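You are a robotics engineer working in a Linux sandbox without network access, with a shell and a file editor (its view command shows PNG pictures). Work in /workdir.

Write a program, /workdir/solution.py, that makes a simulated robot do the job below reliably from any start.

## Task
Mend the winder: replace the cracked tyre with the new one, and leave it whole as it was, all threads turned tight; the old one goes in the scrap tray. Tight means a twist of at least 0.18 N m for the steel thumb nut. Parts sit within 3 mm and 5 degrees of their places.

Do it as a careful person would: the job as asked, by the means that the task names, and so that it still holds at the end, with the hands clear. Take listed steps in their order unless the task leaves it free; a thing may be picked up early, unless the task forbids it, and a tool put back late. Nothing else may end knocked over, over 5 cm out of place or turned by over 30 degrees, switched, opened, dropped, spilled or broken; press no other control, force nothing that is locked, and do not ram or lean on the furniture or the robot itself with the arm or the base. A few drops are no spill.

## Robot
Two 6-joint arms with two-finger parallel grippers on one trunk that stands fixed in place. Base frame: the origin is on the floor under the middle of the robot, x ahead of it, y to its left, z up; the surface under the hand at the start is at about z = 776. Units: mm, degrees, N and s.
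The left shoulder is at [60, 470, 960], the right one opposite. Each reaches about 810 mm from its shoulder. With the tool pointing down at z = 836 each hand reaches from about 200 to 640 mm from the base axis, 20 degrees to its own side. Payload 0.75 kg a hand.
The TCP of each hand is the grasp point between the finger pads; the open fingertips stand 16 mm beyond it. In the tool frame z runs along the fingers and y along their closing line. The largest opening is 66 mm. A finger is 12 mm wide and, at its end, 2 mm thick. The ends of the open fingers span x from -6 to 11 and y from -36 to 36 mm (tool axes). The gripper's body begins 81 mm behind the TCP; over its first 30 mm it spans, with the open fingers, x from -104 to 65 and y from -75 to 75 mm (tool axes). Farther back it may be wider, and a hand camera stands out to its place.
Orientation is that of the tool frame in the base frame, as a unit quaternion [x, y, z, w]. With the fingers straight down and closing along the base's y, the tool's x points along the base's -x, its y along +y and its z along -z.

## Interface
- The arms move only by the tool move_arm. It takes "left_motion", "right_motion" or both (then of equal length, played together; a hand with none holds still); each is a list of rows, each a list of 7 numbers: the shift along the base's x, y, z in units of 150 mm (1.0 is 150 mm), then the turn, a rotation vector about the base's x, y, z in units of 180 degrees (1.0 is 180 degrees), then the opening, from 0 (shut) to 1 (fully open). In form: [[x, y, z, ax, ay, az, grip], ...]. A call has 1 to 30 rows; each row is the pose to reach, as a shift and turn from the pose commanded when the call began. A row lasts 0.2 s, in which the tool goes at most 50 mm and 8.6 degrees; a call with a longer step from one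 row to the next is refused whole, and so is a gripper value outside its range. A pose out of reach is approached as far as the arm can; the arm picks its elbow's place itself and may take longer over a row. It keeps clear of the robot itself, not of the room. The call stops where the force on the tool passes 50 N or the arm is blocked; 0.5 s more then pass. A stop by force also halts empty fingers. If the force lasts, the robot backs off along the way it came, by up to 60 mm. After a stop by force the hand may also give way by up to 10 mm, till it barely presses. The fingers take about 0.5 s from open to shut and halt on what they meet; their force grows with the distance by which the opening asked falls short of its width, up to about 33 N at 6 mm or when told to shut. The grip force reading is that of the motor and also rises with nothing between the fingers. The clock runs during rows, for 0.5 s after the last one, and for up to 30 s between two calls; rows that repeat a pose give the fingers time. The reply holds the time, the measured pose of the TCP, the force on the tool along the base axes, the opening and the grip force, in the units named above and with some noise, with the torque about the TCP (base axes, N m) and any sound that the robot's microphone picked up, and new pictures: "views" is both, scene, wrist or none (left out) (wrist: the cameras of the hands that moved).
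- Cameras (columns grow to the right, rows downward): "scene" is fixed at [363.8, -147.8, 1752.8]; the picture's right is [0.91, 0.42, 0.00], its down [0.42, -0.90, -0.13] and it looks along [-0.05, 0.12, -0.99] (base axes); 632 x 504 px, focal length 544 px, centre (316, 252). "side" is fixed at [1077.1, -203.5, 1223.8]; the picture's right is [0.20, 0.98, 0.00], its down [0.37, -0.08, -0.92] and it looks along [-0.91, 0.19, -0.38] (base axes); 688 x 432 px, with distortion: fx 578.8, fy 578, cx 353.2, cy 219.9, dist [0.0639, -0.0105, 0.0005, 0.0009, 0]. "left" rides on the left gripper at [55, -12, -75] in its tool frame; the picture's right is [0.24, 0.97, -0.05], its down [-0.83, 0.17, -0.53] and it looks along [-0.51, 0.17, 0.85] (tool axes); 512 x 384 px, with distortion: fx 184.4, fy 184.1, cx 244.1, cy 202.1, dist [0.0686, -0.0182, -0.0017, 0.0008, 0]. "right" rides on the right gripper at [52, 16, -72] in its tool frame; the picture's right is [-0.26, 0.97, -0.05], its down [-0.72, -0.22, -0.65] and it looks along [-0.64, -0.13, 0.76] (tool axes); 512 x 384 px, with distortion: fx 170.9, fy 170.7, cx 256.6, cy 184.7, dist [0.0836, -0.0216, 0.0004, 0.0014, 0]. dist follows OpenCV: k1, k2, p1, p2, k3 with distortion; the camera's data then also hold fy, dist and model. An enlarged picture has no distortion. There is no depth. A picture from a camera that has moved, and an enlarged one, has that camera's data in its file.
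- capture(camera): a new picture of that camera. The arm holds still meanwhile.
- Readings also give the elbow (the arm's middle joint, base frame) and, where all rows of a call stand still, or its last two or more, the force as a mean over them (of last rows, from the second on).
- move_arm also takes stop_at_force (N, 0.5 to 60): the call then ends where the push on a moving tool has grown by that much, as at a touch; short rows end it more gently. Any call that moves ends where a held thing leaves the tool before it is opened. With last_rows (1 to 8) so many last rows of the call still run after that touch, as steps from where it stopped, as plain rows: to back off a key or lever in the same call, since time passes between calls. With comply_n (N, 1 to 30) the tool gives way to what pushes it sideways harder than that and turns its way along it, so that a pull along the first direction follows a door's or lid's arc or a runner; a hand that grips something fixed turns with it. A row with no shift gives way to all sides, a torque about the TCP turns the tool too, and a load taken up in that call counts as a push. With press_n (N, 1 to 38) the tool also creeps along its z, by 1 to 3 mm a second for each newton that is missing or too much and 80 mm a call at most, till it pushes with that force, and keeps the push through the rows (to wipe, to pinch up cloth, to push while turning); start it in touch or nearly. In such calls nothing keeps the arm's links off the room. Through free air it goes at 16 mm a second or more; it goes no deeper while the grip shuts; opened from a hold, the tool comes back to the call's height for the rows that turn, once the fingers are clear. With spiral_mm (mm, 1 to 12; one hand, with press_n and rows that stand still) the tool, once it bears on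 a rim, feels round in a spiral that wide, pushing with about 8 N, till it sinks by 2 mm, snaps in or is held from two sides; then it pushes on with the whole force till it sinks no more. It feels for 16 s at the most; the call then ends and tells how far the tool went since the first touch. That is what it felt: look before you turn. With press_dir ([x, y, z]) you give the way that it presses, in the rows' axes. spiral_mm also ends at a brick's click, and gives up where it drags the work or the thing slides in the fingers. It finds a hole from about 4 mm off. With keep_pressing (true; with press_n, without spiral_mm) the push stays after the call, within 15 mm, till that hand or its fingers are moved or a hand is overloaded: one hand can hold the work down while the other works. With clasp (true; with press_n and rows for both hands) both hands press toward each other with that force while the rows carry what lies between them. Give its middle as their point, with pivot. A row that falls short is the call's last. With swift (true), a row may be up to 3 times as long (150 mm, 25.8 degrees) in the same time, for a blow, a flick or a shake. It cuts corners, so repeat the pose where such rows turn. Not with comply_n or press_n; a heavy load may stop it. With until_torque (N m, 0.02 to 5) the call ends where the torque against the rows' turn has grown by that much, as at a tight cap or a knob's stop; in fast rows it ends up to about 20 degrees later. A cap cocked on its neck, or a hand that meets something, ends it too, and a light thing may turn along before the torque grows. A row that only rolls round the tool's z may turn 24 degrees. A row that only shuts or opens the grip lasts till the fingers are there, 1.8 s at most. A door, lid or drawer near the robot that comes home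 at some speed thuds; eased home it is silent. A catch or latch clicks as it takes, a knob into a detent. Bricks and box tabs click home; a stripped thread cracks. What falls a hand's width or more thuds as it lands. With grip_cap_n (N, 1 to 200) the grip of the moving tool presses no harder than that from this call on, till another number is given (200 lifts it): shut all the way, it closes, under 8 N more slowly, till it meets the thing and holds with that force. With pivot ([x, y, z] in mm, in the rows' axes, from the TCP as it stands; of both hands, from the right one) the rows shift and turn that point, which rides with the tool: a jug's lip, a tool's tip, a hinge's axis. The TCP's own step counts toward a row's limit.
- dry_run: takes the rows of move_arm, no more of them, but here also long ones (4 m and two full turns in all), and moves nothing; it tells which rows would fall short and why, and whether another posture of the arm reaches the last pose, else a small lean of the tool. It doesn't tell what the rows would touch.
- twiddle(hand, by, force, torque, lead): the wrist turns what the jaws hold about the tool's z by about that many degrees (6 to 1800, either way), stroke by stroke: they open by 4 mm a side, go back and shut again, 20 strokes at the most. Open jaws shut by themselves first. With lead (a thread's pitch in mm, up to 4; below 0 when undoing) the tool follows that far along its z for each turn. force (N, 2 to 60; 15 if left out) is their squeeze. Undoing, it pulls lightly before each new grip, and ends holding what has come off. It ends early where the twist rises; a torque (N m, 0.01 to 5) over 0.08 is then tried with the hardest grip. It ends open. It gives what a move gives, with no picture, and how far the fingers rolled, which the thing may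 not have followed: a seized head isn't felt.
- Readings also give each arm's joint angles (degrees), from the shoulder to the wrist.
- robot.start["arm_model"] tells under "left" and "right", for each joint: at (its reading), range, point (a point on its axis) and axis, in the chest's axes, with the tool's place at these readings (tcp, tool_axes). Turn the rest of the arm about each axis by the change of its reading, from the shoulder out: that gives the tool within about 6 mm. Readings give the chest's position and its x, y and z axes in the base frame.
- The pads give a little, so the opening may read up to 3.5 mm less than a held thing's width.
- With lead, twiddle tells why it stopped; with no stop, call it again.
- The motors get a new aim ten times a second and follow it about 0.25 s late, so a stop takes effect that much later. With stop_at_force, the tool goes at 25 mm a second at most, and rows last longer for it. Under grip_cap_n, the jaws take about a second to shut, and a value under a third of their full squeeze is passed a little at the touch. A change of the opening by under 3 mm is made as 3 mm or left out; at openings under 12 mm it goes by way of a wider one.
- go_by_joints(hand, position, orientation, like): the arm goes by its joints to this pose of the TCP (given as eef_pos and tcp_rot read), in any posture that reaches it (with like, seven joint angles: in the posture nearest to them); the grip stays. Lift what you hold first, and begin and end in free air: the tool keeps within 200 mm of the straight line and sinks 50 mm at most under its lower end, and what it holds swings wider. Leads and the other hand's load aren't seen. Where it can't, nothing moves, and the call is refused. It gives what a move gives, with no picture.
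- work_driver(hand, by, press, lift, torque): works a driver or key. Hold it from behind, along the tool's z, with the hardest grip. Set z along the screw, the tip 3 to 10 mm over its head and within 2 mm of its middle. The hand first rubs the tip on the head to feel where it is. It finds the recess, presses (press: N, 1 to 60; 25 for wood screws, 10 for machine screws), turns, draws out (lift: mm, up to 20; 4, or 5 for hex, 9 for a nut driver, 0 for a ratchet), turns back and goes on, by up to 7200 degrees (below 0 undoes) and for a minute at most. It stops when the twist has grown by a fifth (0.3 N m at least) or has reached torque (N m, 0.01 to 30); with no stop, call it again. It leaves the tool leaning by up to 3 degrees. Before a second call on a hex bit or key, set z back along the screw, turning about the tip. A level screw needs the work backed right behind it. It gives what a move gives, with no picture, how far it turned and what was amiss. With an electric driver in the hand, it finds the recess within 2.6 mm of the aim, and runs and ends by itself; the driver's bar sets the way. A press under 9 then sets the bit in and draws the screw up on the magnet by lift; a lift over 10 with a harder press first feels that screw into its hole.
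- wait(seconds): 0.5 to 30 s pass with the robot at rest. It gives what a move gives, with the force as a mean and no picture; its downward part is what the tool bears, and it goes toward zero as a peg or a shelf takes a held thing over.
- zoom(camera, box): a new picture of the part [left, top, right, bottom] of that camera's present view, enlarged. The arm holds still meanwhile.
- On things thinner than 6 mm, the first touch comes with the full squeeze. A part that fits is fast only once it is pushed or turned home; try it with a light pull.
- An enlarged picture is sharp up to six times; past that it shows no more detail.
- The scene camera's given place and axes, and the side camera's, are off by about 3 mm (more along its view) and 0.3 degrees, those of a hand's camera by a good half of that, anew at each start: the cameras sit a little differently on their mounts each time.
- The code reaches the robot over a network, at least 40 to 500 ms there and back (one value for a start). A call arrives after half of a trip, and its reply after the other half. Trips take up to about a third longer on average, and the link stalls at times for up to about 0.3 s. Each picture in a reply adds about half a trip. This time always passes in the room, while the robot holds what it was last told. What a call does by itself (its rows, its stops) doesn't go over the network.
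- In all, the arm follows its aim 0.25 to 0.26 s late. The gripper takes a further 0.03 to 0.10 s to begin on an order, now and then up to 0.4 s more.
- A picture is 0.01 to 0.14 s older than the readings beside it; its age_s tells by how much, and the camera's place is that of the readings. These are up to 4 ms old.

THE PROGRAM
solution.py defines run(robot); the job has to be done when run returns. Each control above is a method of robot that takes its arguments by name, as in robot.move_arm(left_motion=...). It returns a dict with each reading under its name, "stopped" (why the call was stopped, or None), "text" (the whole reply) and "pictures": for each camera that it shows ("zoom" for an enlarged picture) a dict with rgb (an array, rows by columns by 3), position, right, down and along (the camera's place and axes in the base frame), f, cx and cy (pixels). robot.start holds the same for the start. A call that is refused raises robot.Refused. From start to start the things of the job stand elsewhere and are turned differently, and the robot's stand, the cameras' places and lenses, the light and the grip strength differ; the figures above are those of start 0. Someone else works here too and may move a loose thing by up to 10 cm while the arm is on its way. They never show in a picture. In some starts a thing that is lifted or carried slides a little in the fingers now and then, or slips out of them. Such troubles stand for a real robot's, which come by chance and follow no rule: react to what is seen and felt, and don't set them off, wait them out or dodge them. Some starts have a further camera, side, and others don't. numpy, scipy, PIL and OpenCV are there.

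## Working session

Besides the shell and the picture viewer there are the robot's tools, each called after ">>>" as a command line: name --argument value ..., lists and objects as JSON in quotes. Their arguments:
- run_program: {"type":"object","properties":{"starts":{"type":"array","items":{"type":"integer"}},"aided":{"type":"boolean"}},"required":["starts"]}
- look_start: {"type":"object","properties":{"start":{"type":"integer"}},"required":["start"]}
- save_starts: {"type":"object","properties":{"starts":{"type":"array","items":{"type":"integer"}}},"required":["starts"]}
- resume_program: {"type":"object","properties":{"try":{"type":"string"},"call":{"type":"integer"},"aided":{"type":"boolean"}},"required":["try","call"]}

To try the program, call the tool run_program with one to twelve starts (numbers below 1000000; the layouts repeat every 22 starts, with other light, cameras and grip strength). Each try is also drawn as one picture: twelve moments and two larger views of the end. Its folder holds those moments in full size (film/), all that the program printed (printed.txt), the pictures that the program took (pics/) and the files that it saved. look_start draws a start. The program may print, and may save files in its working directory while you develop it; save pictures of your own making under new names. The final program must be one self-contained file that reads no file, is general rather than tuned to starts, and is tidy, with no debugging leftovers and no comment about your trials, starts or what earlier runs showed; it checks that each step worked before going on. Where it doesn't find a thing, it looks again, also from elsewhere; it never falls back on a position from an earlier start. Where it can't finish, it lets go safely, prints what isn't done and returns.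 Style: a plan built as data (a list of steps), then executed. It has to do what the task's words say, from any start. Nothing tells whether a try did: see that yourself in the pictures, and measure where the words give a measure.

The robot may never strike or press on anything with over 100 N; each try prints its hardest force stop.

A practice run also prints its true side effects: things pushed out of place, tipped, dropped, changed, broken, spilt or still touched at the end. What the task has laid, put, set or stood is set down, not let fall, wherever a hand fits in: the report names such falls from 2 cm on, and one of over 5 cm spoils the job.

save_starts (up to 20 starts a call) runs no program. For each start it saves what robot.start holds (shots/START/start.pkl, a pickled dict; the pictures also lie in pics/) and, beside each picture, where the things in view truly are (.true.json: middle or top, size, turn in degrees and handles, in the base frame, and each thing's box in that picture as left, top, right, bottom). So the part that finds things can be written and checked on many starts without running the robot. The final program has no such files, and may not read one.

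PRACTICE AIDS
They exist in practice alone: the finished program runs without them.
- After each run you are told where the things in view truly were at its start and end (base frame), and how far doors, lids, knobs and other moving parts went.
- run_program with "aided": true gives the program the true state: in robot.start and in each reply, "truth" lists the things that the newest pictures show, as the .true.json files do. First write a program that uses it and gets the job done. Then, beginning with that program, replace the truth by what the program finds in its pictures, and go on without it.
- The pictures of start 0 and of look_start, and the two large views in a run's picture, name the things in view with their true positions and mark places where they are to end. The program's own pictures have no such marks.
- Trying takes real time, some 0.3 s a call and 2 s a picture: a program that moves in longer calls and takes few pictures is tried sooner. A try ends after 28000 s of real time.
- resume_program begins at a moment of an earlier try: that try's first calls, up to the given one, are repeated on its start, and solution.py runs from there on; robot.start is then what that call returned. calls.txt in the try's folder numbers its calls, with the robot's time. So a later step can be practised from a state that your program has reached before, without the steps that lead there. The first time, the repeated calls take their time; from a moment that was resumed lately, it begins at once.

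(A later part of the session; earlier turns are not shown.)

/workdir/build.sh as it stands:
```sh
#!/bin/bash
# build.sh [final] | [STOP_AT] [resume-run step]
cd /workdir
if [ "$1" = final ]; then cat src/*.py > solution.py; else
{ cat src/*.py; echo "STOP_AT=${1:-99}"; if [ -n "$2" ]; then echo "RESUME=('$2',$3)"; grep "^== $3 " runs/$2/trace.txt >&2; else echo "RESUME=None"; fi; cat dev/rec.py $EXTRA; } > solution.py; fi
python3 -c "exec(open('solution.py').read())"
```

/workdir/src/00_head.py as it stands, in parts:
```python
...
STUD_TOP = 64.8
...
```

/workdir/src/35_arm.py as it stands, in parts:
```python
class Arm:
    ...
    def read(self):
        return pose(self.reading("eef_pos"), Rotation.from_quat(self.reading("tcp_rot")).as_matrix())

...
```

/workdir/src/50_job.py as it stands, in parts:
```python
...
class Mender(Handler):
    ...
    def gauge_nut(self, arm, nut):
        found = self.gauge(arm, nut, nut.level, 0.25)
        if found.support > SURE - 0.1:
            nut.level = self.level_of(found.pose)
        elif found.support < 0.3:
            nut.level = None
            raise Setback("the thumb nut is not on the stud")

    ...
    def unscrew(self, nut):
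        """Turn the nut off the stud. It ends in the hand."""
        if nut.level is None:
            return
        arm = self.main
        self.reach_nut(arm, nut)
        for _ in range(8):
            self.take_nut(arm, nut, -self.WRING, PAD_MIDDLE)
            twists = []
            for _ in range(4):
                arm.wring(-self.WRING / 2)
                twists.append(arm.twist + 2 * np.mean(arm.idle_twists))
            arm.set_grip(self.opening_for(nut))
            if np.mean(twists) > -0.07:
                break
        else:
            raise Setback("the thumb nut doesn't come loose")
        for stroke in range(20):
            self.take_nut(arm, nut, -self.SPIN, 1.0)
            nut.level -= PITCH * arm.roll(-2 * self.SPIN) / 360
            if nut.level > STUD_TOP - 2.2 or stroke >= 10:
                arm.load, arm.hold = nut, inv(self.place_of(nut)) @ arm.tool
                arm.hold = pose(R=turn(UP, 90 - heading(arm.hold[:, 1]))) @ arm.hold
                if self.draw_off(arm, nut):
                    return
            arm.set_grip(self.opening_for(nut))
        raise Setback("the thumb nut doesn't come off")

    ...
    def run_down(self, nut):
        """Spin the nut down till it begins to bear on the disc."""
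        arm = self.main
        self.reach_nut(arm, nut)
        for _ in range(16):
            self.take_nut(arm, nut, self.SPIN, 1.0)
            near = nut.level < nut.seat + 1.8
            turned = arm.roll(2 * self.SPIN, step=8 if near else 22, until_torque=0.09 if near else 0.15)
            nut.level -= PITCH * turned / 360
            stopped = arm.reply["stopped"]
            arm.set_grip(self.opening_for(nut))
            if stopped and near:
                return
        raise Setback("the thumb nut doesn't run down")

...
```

```bash
cd /workdir && sed -n 132,325p runs/017_start0/trace.txt | grep -v "fit#.*sight\|truth table" | cut -c1-175
```

```text
== 2 lay the thumb nut aside call 116
 117 travel miss [ 0.8  1.2  1.7  0.2 -0.2 -0.1] r [ -1.8  -1.3 102.3] tilt [-0.5 -0.8] j6 -162 F[-1.6 -0.5 -8.7] tw -0.02 w 23.1 sp 60
 119 travel miss [-1.  -1.6 -0.3  0.1  0.  -0.1] r [-66.4 -64.5 104.3] tilt [0.3 0.5] j6 -3 F[11.8 12.6 -2.1] tw 0.04 w 23.1 sp 152
 121 travel miss [ 0.1 -2.3 -1.  -0.2  0.1 -0.2] r [-67.5 -63.8  46.9] tilt [0.3 0.8] j6 -4 F[1.8 2.8 4.4] tw 0.01 w 23.1 sp 165
 122    fit#31 inspect_load 0.76 n48 moved [ 0.2  0.  -0.1] [ 0.9 -0.6 -0. ]
 122 inspect_load in hand [ 0.2 -0.3 19.6] [0.4 0.1] [-67.3 -63.9  27.3] tilt [-0.7 -1.1]
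 123 travel miss [ 0.8 -0.6  0.9  0.  -0.2  0. ] r [-68.1 -65.4  27.1] tilt [-0.6 -0.3] j6 -4 F[-6.6 -7.3  3.2] tw -0.07 w 23.1 sp 164
 130 creep 7 calls left 11.8 r [-64.9 -63.7  17.8] tilt [0.1 0.3] j6 -4 F[2.9 4.2 9.4] tw 0.01 w 23.1 sp 164
 132 set_grip r [-64.6 -63.9  17.8] tilt [0.2 0.2] j6 -4 F[ 0.   0.8 -1.8] tw -0.06 w 38.0 sp 164 0.2
 133 travel miss [ 0.   0.8  2.9  0.4 -0.2 -0.2] r [-64.6 -64.7  49.9] tilt [-0.  -0.1] j6 -3 F[-2.2 -0.7 -8.5] tw -0.01 w 38.0 sp 160
 134    fit#32 recognise 0.63 n76 moved [-0.1 -0.  -1. ] [-1.5 -0.  -0. ]
   cpu 1
   truth steel thumb nut [336.0, -125.0, 782.0] -79.0 0
== 3 lay the clamp disc aside call 134
 134 best_hold right lean 0
 135 travel miss [ 0.9  1.8  2.2  0.2 -0.2 -0.1] r [-65.5 -66.5 101.8] tilt [-0.2 -0.3] j6 -3 F[-0.2 -1.2 -9. ] tw -0.03 w 48.8 sp 150
 136 travel miss [-0.2  1.5  0.1  0.2 -0.2  0.1] r [  0.7   2.  103.9] tilt [-0.2 -0.2] j6 -34 F[-14.6 -15.2  -1.7] tw -0.03 w 48.8 sp 58
 137 sight err [ 0.   0.  -0.9 -2.7 -0.5 -0. ] W [400.2 -63.6 777.6] -42.7
 138 travel miss [ 0.3 -0.   1.5  0.2 -0.1 -0.2] r [  3.    1.1 102.5] tilt [-0.1 -0.2] j6 30 F[5.5 6.8 3.7] tw -0.05 w 48.8 sp 57
 139 travel miss [ 0.3 -0.2 -1.9  0.1 -0.  -0. ] r [ 3.   1.3 96.2] tilt [-0.  -0.1] j6 30 F[1.7 3.2 5.2] tw -0.04 w 48.8 sp 59
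 140 sight err [ 0.   0.  -0.6 -3.1 -0.5  0. ] W [401.2 -63.2 777.6] -42.6
 141 settle 1 calls miss [ 0.1 -0.9 -1.9  0.1  0.4 -0.1] r [ 3.2  2.  84.2] tilt [ 0.4 -0.1] j6 30 F[2.6 3.  5.1] tw 0.01 w 48.8 sp 60
 142 sight err [ 0.   0.  -1.2 -3.  -0.3  0. ] W [401.1 -63.2 777.6] -42.7
 143 settle 1 calls miss [-0.3  0.2 -0.9  0.  -0.1 -0.2] r [ 3.6  0.9 79.2] tilt [-0.1 -0. ] j6 30 F[2.6 4.2 0.7] tw -0.01 w 48.8 sp 62
 144 travel miss [-0.7 -0.4 -1.8  0.  -0.1  0. ] r [ 4.   1.5 69.4] tilt [-0.1 -0. ] j6 30 F[2.3 2.9 5.2] tw 0.02 w 48.8 sp 63
 146 settle 2 calls miss [ 0.1 -0.3  0.3 -0.   0.   0. ] r [ 3.2  1.4 65.3] tilt [0. 0.] j6 30 F[-2.  -0.5 -2.2] tw -0.01 w 48.8 sp 64
 147 set_grip r [ 3.   1.4 65.3] tilt [-0.1  0.1] j6 29 F[ 2.   3.1 -0.2] tw 0.01 w 35.0 sp 64 32.7
 153 creep 6 calls left -1.7 r [ 3.5  1.2 73. ] tilt [-0.3 -0.3] j6 29 F[-1.1 -2.2 -8.9] tw 0.02 w 35.0 sp 61
 154 sight err [ 0.   0.  -0.6 -3.1 -0.5  0. ] W [401.5 -63.3 777.6] -42.7
 155    fit#37 inspect_load 0.66 n107 moved [-0.7 -0.2 -0.3] [ 0.  -0.4  0. ]
 155 inspect_load in hand [ 3.8  0.1 17.2] [0.5 0.2] [-0.6  0.1 56.4] tilt [-0.4  0.3]
 161 creep 6 calls left -0.2 r [ 3.2  2.2 85.5] tilt [-0.4 -0.3] j6 30 F[ 0.6 -0.9 -8.4] tw 0.01 w 35.0 sp 58
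 162 travel miss [ 0.7  0.8  3.1  0.3 -0.2  0. ] r [ 2.5  1.4 87.3] tilt [-0.6 -0.5] j6 30 F[ 0.7  1.1 -8.4] tw -0.00 w 35.0 sp 58
 163 travel miss [ 0.6  0.8  3.3  0.1  0.  -0.1] r [  1.9   0.6 100.7] tilt [-0.5 -0.6] j6 30 F[-0.7 -0.8 -8.9] tw -0.01 w 35.0 sp 56
 164 travel miss [-1.1 -0.6  0.7  0.  -0.   0.1] r [ -25.1 -128.2  103.3] tilt [-0.1 -0.6] j6 -63 F[11.6 10.9 -3.3] tw -0.02 w 35.0 sp 164
 166 travel miss [-1.2 -0.2 -0.5  0.1  0.1  0.3] r [ -25.  -128.6   44.1] tilt [-0.1 -0.6] j6 -64 F[1.7 1.  5.2] tw -0.01 w 35.0 sp 177
 167    fit#38 inspect_load 0.78 n106 moved [ 0.3  0.4 -0.7] [0.6 0.2 0. ]
 167 inspect_load in hand [ 3.3 -0.  18. ] [1.1 0.1] [ -24.3 -132.1   26.2] tilt [ 0.2 -0.5]
 168 travel miss [ 0.6  0.9  0.1  0.2 -0.4  0.4] r [ -26.8 -130.    26.2] tilt [-0.3 -1.3] j6 -63 F[-2.3 -3.1  3.5] tw -0.02 w 35.0 sp 179
 174 creep 6 calls left 12.2 r [ -24.9 -128.4   16.5] tilt [ 0.2 -1.1] j6 -63 F[-5.  -4.2 11.8] tw -0.13 w 35.0 sp 179
 176 set_grip r [ -24.1 -127.9   16.2] tilt [ 0.4 -1. ] j6 -63 F[4.2 3.  1.6] tw 0.01 w 48.8 sp 179 0.1
 177 travel miss [ 0.5  0.8  1.9  0.3 -0.4 -0.1] r [ -24.6 -128.7   49.3] tilt [ 0.  -1.3] j6 -63 F[-0.3 -1.6 -9.1] tw -0.05 w 48.8 sp 174
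 178    fit#39 recognise 0.82 n128 moved [ 0.3  0.2 -0.2] [ 1.  -0.3  0. ]
   cpu 2
   truth brass clamp disc [378.0, -192.0, 780.0] 45.0 0
== 4 put the cracked tyre in the scrap tray call 178
 178 best_hold left lean 16
 179 travel miss [ 1.4  0.7  2.9 -0.   0.   0.2] r [ -26.  -129.4  101.1] tilt [ 0.  -1.3] j6 -62 F[ 0.3 -1.2 -9.7] tw -0.04 w 48.8 sp 165
 180 travel miss [ 2.  -2.1  0.9 -0.1 -0.2 -0.3] r [-103.6 -451.6  221.5] tilt [-0.2  0.1] j6 -3 F[ 1.6  0.8 -8.1] tw 0.07 w 48.8 sp 264
 182 travel miss [ 0.6 -2.3  1.4 11.5  7.2 -0.2] l [ -0.6   2.3 138.6] tilt [  7.1 -11.4] j6 0 F[-12.2  20.3  -2.6] tw 0.00 w 66.0 sp 3
 183 set_grip l [ -1.3   1.3 138.7] tilt [  7.2 -11.4] j6 -0 F[ 4.4 -4.   4.6] tw 0.01 w 62.0 sp 2 0.0
 184    fit#40 calibrate_camera 0.87 n160 moved [ 1.5  0.6 -2.8] [ 0. -0. -0.]
 185 set_grip l [ -1.8   1.2 138.7] tilt [  7.1 -11.4] j6 -0 F[-11.7  17.8  -3.1] tw 0.04 w 36.0 sp 2 0.0
 186    fit#41 calibrate_camera 0.78 n160 moved [ 1.2  0.7 -2.7] [ 0. -0. -0.]
 186 calibrate_camera mount [ 54.6 -13.3 -73.1]
 187 sight err [ 0.   0.  -1.8  4.1 -0.7  0. ] W [403.  -54.5 777.6] -38.3
 187 calibrate table 777.6 size 1.006 mount [ 54.6 -13.3 -73.1]
 188 travel miss [-1.2  0.6 -2.2 -0.4  0.1 -0. ] l [ -0.9  -8.5 106.2] tilt [  8.6 -13. ] j6 -1 F[ 17.8 -28.4   0. ] tw 0.05 w 59.1 sp 12
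 189 sight err [ 0.   0.  -2.8  3.9 -0.7  0. ] W [403.  -54.6 777.6] -37.8
 190 travel miss [-2.5  0.1 -1.9  0.  -0.2  0. ] l [  1.9   0.8 105.9] tilt [  8.5 -13.2] j6 -2 F[ 18.6 -26.5  -0.2] tw 0.02 w 59.1 sp 19
 191 travel miss [-1.4 -0.6 -2.3 -0.   0.2 -0. ] l [ 0.8  1.5 89.5] tilt [  8.9 -13.2] j6 -2 F[ 15.8 -22.6  -1.1] tw 0.02 w 59.1 sp 24
 192 sight err [ 0.   0.  -2.7  4.2 -0.8  0. ] W [404.1 -54.9 777.6] -37.4
 193 settle 1 calls miss [-0.3  0.5 -1.8 -0.   0.2 -0. ] l [-0.3  0.4 77. ] tilt [  8.8 -13.2] j6 -2 F[ 2.3 -2.8  4.3] tw 0.01 w 59.1 sp 24
 194 sight err [ 0.   0.  -3.1  4.1 -0.9  0. ] W [404.1 -54.7 777.6] -37.3
 195 settle 1 calls miss [ 0.3 -0.8  1.8  0.1  0.  -0. ] l [-0.9  1.6 69.4] tilt [  8.7 -13.3] j6 -2 F[ 10.  -13.9   1.1] tw 0.00 w 59.1 sp 26
 196 travel miss [ 0.6  0.1 -0.7 -0.  -0.   0.4] l [-1.2  0.7 59.4] tilt [  8.5 -13.3] j6 -3 F[ 0.4 -1.6  4.6] tw -0.02 w 59.1 sp 27
 199 settle 3 calls miss [ 0.2  0.4 -0.1  0.2 -0.  -0. ] l [-0.8  0.4 56.8] tilt [  8.6 -13.4] j6 -2 F[-0.1 -0.5 -2.2] tw -0.01 w 59.1 sp 27
 200 set_grip l [-0.8  0.7 57. ] tilt [  8.6 -13.4] j6 -3 F[ 7.  -9.6  0.3] tw 0.02 w 44.6 sp 27 33.1
 205 creep 5 calls left -0.1 l [-1.2  1.5 63.1] tilt [  8.4 -13. ] j6 -2 F[ 0.5 -0.5 -6.4] tw -0.06 w 44.6 sp 26
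 206 sight err [ 0.   0.  -2.6  4.3 -0.8  0. ] W [404.  -54.1 777.6] -37.1
 207    fit#47 inspect_load 0.88 n120 moved [-0.3 -0.  -1. ] [-0.2  0.   0. ]
 207 inspect_load in hand [ 4.9  0.2 19.7] [-15.8   0. ] [-0.6  0.5 43.2] tilt [ 0.2 -0.4]
 208 creep 1 calls left -0.7 l [-0.5 -0.1 70.2] tilt [  8.8 -13.4] j6 -3 F[ 15.5 -22.3  -3.5] tw -0.01 w 44.6 sp 26
 209 travel miss [ 0.4 -0.3  1.2 -0.3 -0.3  0.3] l [-0.9  0.2 92.2] tilt [  8.4 -13.1] j6 -2 F[ 6.  -7.4 -5.7] tw -0.01 w 44.6 sp 21
 210 travel miss [ 0.5 -0.3  2.  -0.  -0.1 -0.1] l [ -1.4   0.5 102. ] tilt [  8.3 -13. ] j6 -2 F[ 0.8 -1.5 -7.3] tw -0.02 w 44.6 sp 20
 211 travel miss [ 0.2  0.8 -2.  -0.3  0.1  0. ] l [ 68.8 188.5 106. ] tilt [  8.4 -13.2] j6 -28 F[ 15.7 -11.4  -2.6] tw -0.05 w 44.6 sp 108
 213 travel miss [ 0.   0.7 -1.1 -0.1  0.2  0.2] l [ 70.4 193.2 105.1] tilt [  8.5 -13.3] j6 -29 F[ 14.7 -10.2  -1.8] tw -0.03 w 44.6 sp 110
 214 travel miss [ 0.4  0.9 -0.5  0.1  0.1  0.4] l [ 70.  193.   52.8] tilt [  8.4 -13.5] j6 -32 F[ 1.9 -2.   3.7] tw -0.03 w 44.6 sp 120
 215    fit#48 inspect_load 0.94 n120 moved [ 0.  -0.1 -0. ] [-0.2  0.1 -0. ]
 215 inspect_load in hand [ 4.8  0.1 19.7] [-15.7   0.2] [ 70.5 192.4  32.5] tilt [-0.   0.2]
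 216 travel miss [-0.8 -0.3 -1.3 -0.1  0.   0.1] l [ 71.2 194.2  35.6] tilt [  8.5 -13.1] j6 -32 F[ 1.8 -0.5  4.9] tw 0.01 w 44.6 sp 121
 223 creep 7 calls left 10.2 l [ 69.6 194.9  22.5] tilt [  8.6 -12.9] j6 -32 F[-3.8  3.4  9.7] tw -0.02 w 44.6 sp 124
 225 set_grip l [ 70.1 193.9  22.8] tilt [  8.9 -13.1] j6 -32 F[ 9.2 -5.7 -0.8] tw -0.06 w 59.7 sp 124 0.0
 226 travel miss [ 0.4 -1.1  1.5 -0.3 -0.3  0.1] l [ 69.7 195.   56.3] tilt [  8.5 -12.7] j6 -30 F[ 0.4  1.1 -7.7] tw 0.00 w 59.7 sp 120
 227    fit#49 recognise 0.89 n141 moved [-0.4 -0.3  0. ] [0.5 0.2 0. ]
   cpu 3
   truth cracked tyre [471.0, 135.0, 785.0] -42.0 0
== 5 fit the new tyre call 227
 227 best_hold right lean 0
 228 travel miss [ 1.3 -1.   3.2  0.1 -0.   0.1] l [ 68.4 196.  100.8] tilt [  8.4 -12.8] j6 -29 F[ 0.8 -0.3 -7.2] tw 0.03 w 59.7 sp 113
 230 travel miss [-1.1 -0.4  0.7  0.1 -0.3  0.4] l [-103.2  571.5  221.7] tilt [-0.3 -0.1] j6 -5 F[ 3.4 -1.9 -8. ] tw 0.06 w 59.7 sp 259
 231 travel miss [ 2.8 -0.3  2.1  0.3 -0.2 -0.1] r [  68.5 -215.9  101.9] tilt [-0.2 -0.3] j6 -2 F[-14.1  -7.5  -0.8] tw -0.09 w 59.1 sp 129
 232    fit#50 recognise 0.93 n141 moved [-2.5 -1.5  3.6] [-1.3 -0.9  0. ]
 234 travel miss [-0.2 -1.   2.   0.1 -0.2  0.2] r [  69.1 -216.6  102. ] tilt [-0.3 -0.4] j6 -2 F[ 9.1  5.  -6. ] tw -0.04 w 59.1 sp 129
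 235 travel miss [-1.7 -1.2 -2.   0.3  0.3 -0.3] r [  70.6 -216.4   42.8] tilt [ 0.2 -0.7] j6 -3 F[3.7 0.6 5.4] tw 0.02 w 59.1 sp 140
 236    fit#51 recognise 0.90 n141 moved [1.3 0.5 0.4] [-0.1  0.2 -0. ]
 236 settle 0 calls miss [-0.3 -0.6 -1.6  0.2  0.6 -0.3] r [  70.6 -216.4   42.8] tilt [ 0.2 -0.7] j6 -3 F[3.7 0.6 5.4] tw 0.02 w 59.1 sp 140
 237    fit#52 recognise 0.90 n141 moved [ 0. -0. -0.] [ 0.1 -0.1  0. ]
 238 settle 1 calls miss [ 0.4  0.1 -0.3  0.1 -0.  -0. ] r [  69.9 -217.1   37.5] tilt [-0.3 -0.6] j6 -3 F[-3.9 -0.8  4. ] tw -0.02 w 59.1 sp 140
 239 travel miss [-0.5 -0.4 -1.  -0.   0.2  0.1] r [  70.8 -216.6   25.7] tilt [-0.1 -0.4] j6 -3 F[3.4 1.2 6. ] tw -0.06 w 59.1 sp 141
 241 settle 2 calls miss [-0.1 -0.1  0.4 -0.1  0.5  0.1] r [  70.4 -216.9   22.3] tilt [ 0.3 -0.3] j6 -3 F[ 9.6  4.7 -0.6] tw -0.04 w 59.1 sp 143
 242 set_grip r [  70.3 -216.9   22.3] tilt [ 0.3 -0.3] j6 -3 F[ 3.5  2.  -0.4] tw -0.05 w 44.6 sp 143 33.2
 243 travel miss [ 0.9  0.7  1.3 -0.1 -0.3 -0.1] r [  69.4 -217.6  102.7] tilt [ 0.  -0.3] j6 -3 F[-2.  -0.8 -8.6] tw -0.05 w 44.6 sp 130
 244 travel miss [ 0.3 -1.6  0.7  0.2 -0.1  0.1] r [ -1.5   5.  103.3] tilt [-0.2  0.3] j6 -59 F[-14.9 -17.5  -2.4] tw -0.04 w 44.6 sp 49
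 245 sight err [ 0.   0.  -0.9 -2.7 -0.6 -0. ] W [400.2 -63.1 777.6] -42.6
 246    fit#54 inspect_load 0.87 n124 moved [-0.2 -0.1 -0.3] [-0.3 -0.1  0. ]
 246 inspect_load in hand [ 4.  -0.1 17.1] [-0.9 -0.1] [ 3.5 10.4 85.8] tilt [0.2 0.2]
 247 travel miss [-1.3 -0.6 -2.2  0.1  0.  -0.4] r [ 0.   4.1 92.6] tilt [-0.1  0.8] j6 -60 F[16.5 19.4 -2. ] tw -0.01 w 44.6 sp 60
 247 settle 0 calls miss [-1.3 -0.6 -2.2  0.1  0.  -0.4] r [ 0.   4.1 92.6] tilt [-0.1  0.8] j6 -60 F[16.5 19.4 -2. ] tw -0.01 w 44.6 sp 60
 248 sight err [ 0.   0.  -1.4 -2.8 -0.6 -0. ] W [401.3 -62.4 777.6] -42.6
 249 travel miss [-0.9 -1.6 -1.4 -0.1  0.1  0.1] r [-0.3  5.1 73. ] tilt [-0.1  0.9] j6 -59 F[2.9 1.8 4.9] tw -0.03 w 44.6 sp 63
 250 settle 1 calls miss [-0.5 -0.9 -1.1  0.1 -0.1  0.1] r [-0.7  4.4 72.7] tilt [-0.2  0.7] j6 -59 F[ 5.8  8.1 -0.3] tw -0.07 w 44.6 sp 63
 251 sight err [ 0.   0.  -1.1 -2.8 -0.5  0. ] W [400.8 -62.6 777.6] -42.7
 252    fit#57 inspect_load 0.83 n124 moved [-0.1 -0.   0.1] [-0.2 -0.   0. ]
 252 inspect_load in hand [ 4.  -0.1 17. ] [-1.1 -0.2] [ 1.   1.  55.9] tilt [0.2 0.5]
 254 settle 2 calls miss [ 0.  -0.4 -0.5  0.1 -0.3 -0.5] r [-1.3  3.8 66.8] tilt [-0.5  1. ] j6 -60 F[ 9.  10.1  1. ] tw -0.02 w 44.6 sp 66
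 255 sight err [ 0.   0.  -1.1 -2.8 -0.4  0. ] W [400.8 -63.1 777.6] -42.7
 261 settle 6 calls miss [ 0.3  0.2  0.5  0.3 -0.3 -0.1] r [-1.5  3.3 65.4] tilt [-0.5  0.8] j6 -60 F[-4.1 -4.9 -2.8] tw -0.02 w 44.6 sp 66
 271 creep 10 calls left 3.3 r [-1.1  3.8 54.1] tilt [-0.1  1.1] j6 -60 F[-6.6 -7.2  9.7] tw 0.00 w 44.6 sp 69
 272 sight err [ 0.   0.  -1.2 -2.7 -0.5 -0. ] W [401.  -63.1 777.6] -42.8
 273    fit#60 inspect_load 0.57 n123 moved [-0.2 -0.1  0.1] [-1.3 -0.2 -0. ]
 273 inspect_load in hand [ 4.2 -0.1 16.9] [-2.4 -0.3] [ 0.   0.2 37. ] tilt [-0.2  1.2]
 275 set_grip r [-1.1  3.6 53.1] tilt [-0.   1.3] j6 -60 F[-0.5 -1.  -2.5] tw 0.00 w 59.7 sp 70 0.1
 276 travel miss [ 1.7  1.7  1.8  0.1 -0.2 -0.1] r [-2.8  1.9 67.8] tilt [-0.2  1.1] j6 -60 F[ 0.6  0.6 -7.2] tw 0.02 w 59.7 sp 69
 277 sight err [ 0.   0.  -0.9 -2.8 -0.6 -0. ] W [400.9 -62.9 777.6] -42.8
 278    fit#62 gauge 0.67 n136 moved [-0.1  0.3 -1.1] [-0.8  0.2 -0. ]
 278 gauge [ 0.1  0.3 36.7] tilt [0.2 0.8] level 36.44
   cpu 3
   truth new tyre [402.0, -60.0, 819.0] 91.0 0
== 6 put the clamp disc back call 278
 278 best_hold right lean 0
 279 travel miss [ 1.2  1.5  2.  -0.1 -0.1 -0.3] r [ -3.9   0.2 102. ] tilt [-0.1  1.2] j6 -60 F[-1.4 -0.8 -7.7] tw -0.00 w 49.5 sp 64
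 280 travel miss [-0.2 -0.9 -0.8 -0.   0.2 -0.5] r [ -20.7 -128.8  104.8] tilt [0.2 0. ] j6 -3 F[11.8 10.6 -2. ] tw -0.03 w 49.5 sp 163
 281    fit#63 recognise 0.86 n129 moved [ 0.9  1.1 -0.4] [-0.1 -1.  -0. ]
 283 travel miss [-0.7  0.3 -0.7  0.  -0.2 -0. ] r [ -20.3 -129.3  104.7] tilt [1.2 0.8] j6 5 F[12.9  9.  -2.8] tw -0.01 w 49.5 sp 167
 284 travel miss [-1.5 -1.1 -1.5  0.1 -0.1  0. ] r [ -19.5 -127.9   33.7] tilt [1.3 0.7] j6 5 F[2.4 2.8 4.9] tw -0.02 w 49.5 sp 180
 285    fit#64 recognise 0.85 n127 moved [-0.7 -0.9  0.1] [-0.6 -0.2 -0. ]
 288 settle 3 calls miss [ 0.2  0.3 -0.   0.2 -0.3  0. ] r [ -21.2 -130.2   32.2] tilt [ 1.3 -0. ] j6 5 F[7.2 4.5 0.9] tw -0.08 w 49.5 sp 181
 289    fit#65 recognise 0.84 n127 moved [ 0.1 -0.2 -0.2] [ 0.  -0.2 -0. ]
 290 settle 1 calls miss [ 0.3  0.  -0.7 -0.2  0.3 -0. ] r [ -21.1 -130.1   28.7] tilt [2.  0.4] j6 5 F[5.8 5.8 0.9] tw -0.02 w 49.5 sp 184
 291 travel miss [0.3 0.6 0.4 0.1 0.  0.2] r [ -21.1 -130.7   16.9] tilt [1.7 0.1] j6 6 F[-7.  -6.4  4.6] tw -0.05 w 49.5 sp 184
 295 settle 4 calls miss [-0.   0.3  0.3 -0.4  0.5  0.1] r [ -20.8 -130.4   15. ] tilt [2.2 0.6] j6 5 F[9.8 5.9 2.7] tw 0.02 w 49.5 sp 186
 296 set_grip r [ -21.2 -129.9   15.1] tilt [2.2 0.7] j6 5 F[3.4 1.7 0.1] tw 0.09 w 35.0 sp 187 32.9
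 297 travel miss [ 1.8  0.8  2.  -0.  -0.3 -0.1] r [ -23.  -130.7  102. ] tilt [1.9 0.8] j6 6 F[-0.3 -0.3 -8.5] tw -0.04 w 35.0 sp 172
 298 travel miss [ 1.1  1.6  2.9  0.1 -0.  -0.1] r [  2.1  -0.7 101.1] tilt [0.6 0.2] j6 38 F[-14.  -15.4  -3.6] tw 0.04 w 35.0 sp 60
 299 sight err [ 0.   0.  -0.6 -3.1 -0.5  0. ] W [400.4 -63.4 777.6] -42.5
 300    fit#67 inspect_load 0.77 n106 moved [-0.1  0.5  0.2] [0.4 0.2 0. ]
 300 inspect_load in hand [ 3.6  0.  16.7] [-0.8 -0.2] [-0.8 -0.9 84.5] tilt [ 0.1 -0. ]
 301 travel miss [-0.6 -0.5 -1.7  0.1 -0.1  0. ] r [ 4.   1.2 91.7] tilt [ 0.7 -0.2] j6 38 F[2.5 3.1 4.7] tw -0.04 w 35.0 sp 60
 301 settle 0 calls miss [-0.6 -0.5 -1.7  0.1 -0.1  0. ] r [ 4.   1.2 91.7] tilt [ 0.7 -0.2] j6 38 F[2.5 3.1 4.7] tw -0.04 w 35.0 sp 60
 302 sight err [ 0.   0.  -0.7 -3.  -0.4  0. ] W [400.7 -62.9 777.6] -42.6
 303    fit#69 inspect_load 0.75 n106 moved [-0.1  0.1  0.2] [ 0.1  0.2 -0. ]
 303 inspect_load in hand [ 3.8  0.1 16.6] [-0.9 -0.4] [ 0.1  0.  75. ] tilt [ 0.4 -0. ]
 306 settle 3 calls miss [-0.2 -0.4 -0.5 -0.2  0.1  0. ] r [ 3.7  1.1 85.3] tilt [ 1.1 -0. ] j6 38 F[ 8.1 10.1  1.6] tw -0.05 w 35.0 sp 63
 307 sight err [ 0.   0.  -0.8 -3.  -0.4  0. ] W [401.  -62.9 777.6] -42.7
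 309 settle 2 calls miss [-0.2  0.4  0.8 -0.1  0.2 -0.1] r [ 3.6  0.2 83.5] tilt [ 1.2 -0.2] j6 38 F[ 2.   4.2 -2. ] tw -0.04 w 35.0 sp 63
 322 creep 13 calls left 3.5 r [ 3.4  0.9 64.5] tilt [ 1.6 -0.1] j6 38 F[ 3.5  1.5 12.9] tw -0.10 w 35.0 sp 67
 323 sight err [ 0.   0.  -0.5 -2.8 -0.4  0. ] W [401.1 -62.7 777.6] -42.9
 324    fit#72 inspect_load 0.73 n106 moved [ 0.2 -0.2 -0.2] [ 0.7 -0.9  0. ]
 324 inspect_load in hand [ 3.5 -0.  16.7] [ 0.1 -1. ] [ 0.3  0.1 48. ] tilt [-1.3 -1. ]
 326 set_grip r [ 3.9  1.5 64.8] tilt [1.6 0.4] j6 38 F[5.3 5.2 0.1] tw 0.03 w 49.2 sp 68 0.1
 327 travel miss [ 0.3 -0.7  2.3  0.1 -0.1  0. ] r [ 3.6  2.2 77.2] tilt [1.5 0.3] j6 38 F[-0.6 -0.8 -8. ] tw -0.01 w 49.2 sp 65
 328 sight err [ 0.   0.  -0.6 -3.  -0.4  0. ] W [400.8 -62.8 777.6] -42.7
 329    fit#74 gauge 0.74 n113 moved [-0.4  0.4 -0.2] [-0.5 -1.1 -0. ]
 329 gauge [-0.1  0.6 48.2] tilt [-1.1  0.5] level 47.89
   cpu 3
   truth brass clamp disc [402.0, -59.0, 829.0] 22.0 0
== 7 start the thumb nut on its thread call 329
 329 best_hold right lean 0
```

```bash
cd /workdir && sed -n 325,508p runs/017_start0/trace.txt | grep " gauge \[\|roll [0-9]\|creep\|^!!\|inspect_load in\|^==\|STOP" | cut -c1-170
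python3 - <<'E'
import re
def sub(f,a,b):
    s=open(f).read(); assert a in s,(f,a); open(f,'w').write(s.replace(a,b))
sub('src/50_job.py','step=8 if near else 22','step=11 if near else 22')
sub('src/50_job.py','if nut.level > STUD_TOP - 2.2 or stroke >= 10:','if nut.level > STUD_TOP - 5.5 or stroke >= 4:')
sub('src/50_job.py','elif found.support < 0.3:','elif found.support < 0.42:')
E
./build.sh
```

```text
 347 inspect_load in hand [ 1.3 -0.3 19.5] [0.6 0.6] [-2.9 -1.4 82.7] tilt [0.7 1.1]
 351 inspect_load in hand [ 1.4 -0.3 19.3] [0.5 0.3] [ 0.5  1.2 75. ] tilt [ 0.  -0.3]
 366 creep 7 calls left 9.2 r [ 0.2 -2.2 81.5] tilt [0.3 0.5] j6 125 F[-13.1 -17.9  11.7] tw -0.02 w 23.8 sp 67
 368 inspect_load in hand [ 1.6 -0.2 19.2] [0.  0.7] [-0.4 -0.5 62.3] tilt [ 0.3 -0.5]
 369 roll 50 r [-0.4 -0.5 80.2] tilt [0.1 0.8] j6 175 F[-11.1 -12.6  10.8] tw 0.04 w 23.1 sp 66
 371 inspect_load in hand [-0.1 -0.2 18. ] [-0.5 -0.2] [-0.5 -0.4 62.2] tilt [-0.6 -1.4]
 378 creep 7 calls left 5.8 r [-0.2 -1.4 80.4] tilt [-0.3  1.1] j6 175 F[ -1.9  -0.7 -17.6] tw -0.01 w 23.1 sp 66
 380 inspect_load in hand [ 0.  -0.2 18. ] [-0.8 -0.7] [-0.4 -0.3 62.4] tilt [-0.8 -1.3]
 384 creep 4 calls left 6.8 r [-0.1 -0.8 80.2] tilt [-0.3  1.1] j6 175 F[-1.8 -1.6  9. ] tw 0.01 w 23.1 sp 66
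== 8 run the thumb nut down call 386
 391 gauge [ 0.1  0.3 62.5] tilt [-0.1 -0. ] level 62.08
 396 gauge [-0.2  0.1 62.7] tilt [-0.2 -0.1] level 62.31
 400 roll 319 r [-1.8 -2.6 81. ] tilt [-0.6 -1.2] j6 157 F[-3.4 -5.7 -0.3] tw 0.06 w 23.1 sp 64
 404 gauge [-0.  -0.  61.9] tilt [-0.3 -0.1] level 61.58
 408 roll 319 r [-0.2 -0.8 80.6] tilt [0.1 0.1] j6 157 F[5.3 8.2 0.1] tw 0.01 w 23.1 sp 69
 412 gauge [-0.   0.1 61.1] tilt [-0.1 -0. ] level 60.69
 415 roll 319 r [-0.8 -1.1 80.1] tilt [ 0.1 -0. ] j6 157 F[2.4 1.3 0.5] tw 0.05 w 23.8 sp 70
 419 gauge [ 0.3 -0.3 60.1] tilt [-0.2  0. ] level 59.75
 423 roll 319 r [-0.4 -2.2 78.5] tilt [-0.3 -0.2] j6 157 F[3.4 3.3 2.5] tw 0.01 w 23.1 sp 70
 427 gauge [-0.  -0.  59.4] tilt [-0.2 -0.1] level 59.04
 430 roll 319 r [-0.8 -1.6 78. ] tilt [ 0.1 -0.3] j6 157 F[2.7 2.1 0. ] tw -0.02 w 23.1 sp 71
 434 gauge [ 0.4 -0.4 58.5] tilt [-0.1 -0.3] level 58.10
!! 436 run the thumb nut down: the rows must be a list of 1 to 30 entries
 441 gauge [-0.1  0.1 58.7] tilt [ 0.  -0.1] level 58.31
 446 gauge [-0.1 -0.  58.5] tilt [-0.2 -0.2] level 58.20
!! 448 run the thumb nut down: the rows must be a list of 1 to 30 entries
 453 gauge [-0.1  0.1 58.7] tilt [-0.   0.1] level 58.33
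 458 gauge [ 0.  -0.  58.4] tilt [-0.1 -0.2] level 58.10
!! 461 run the thumb nut down: the rows must be a list of 1 to 30 entries
 466 gauge [-0.1  0.1 58.8] tilt [-0.1  0.1] level 58.40
 471 gauge [-0.  -0.1 58.5] tilt [-0.3 -0.2] level 58.16
!! 473 run the thumb nut down: the rows must be a list of 1 to 30 entries
 478 gauge [-0.1  0.1 58.6] tilt [ 0.1 -0.1] level 58.26
 483 gauge [-0.  -0.  58.6] tilt [-0.3 -0.2] level 58.27
!! 488 run the thumb nut down: the rows must be a list of 1 to 30 entries
!! 488 Not done: run the thumb nut down; tighten the thumb nut; take the hands clear
```

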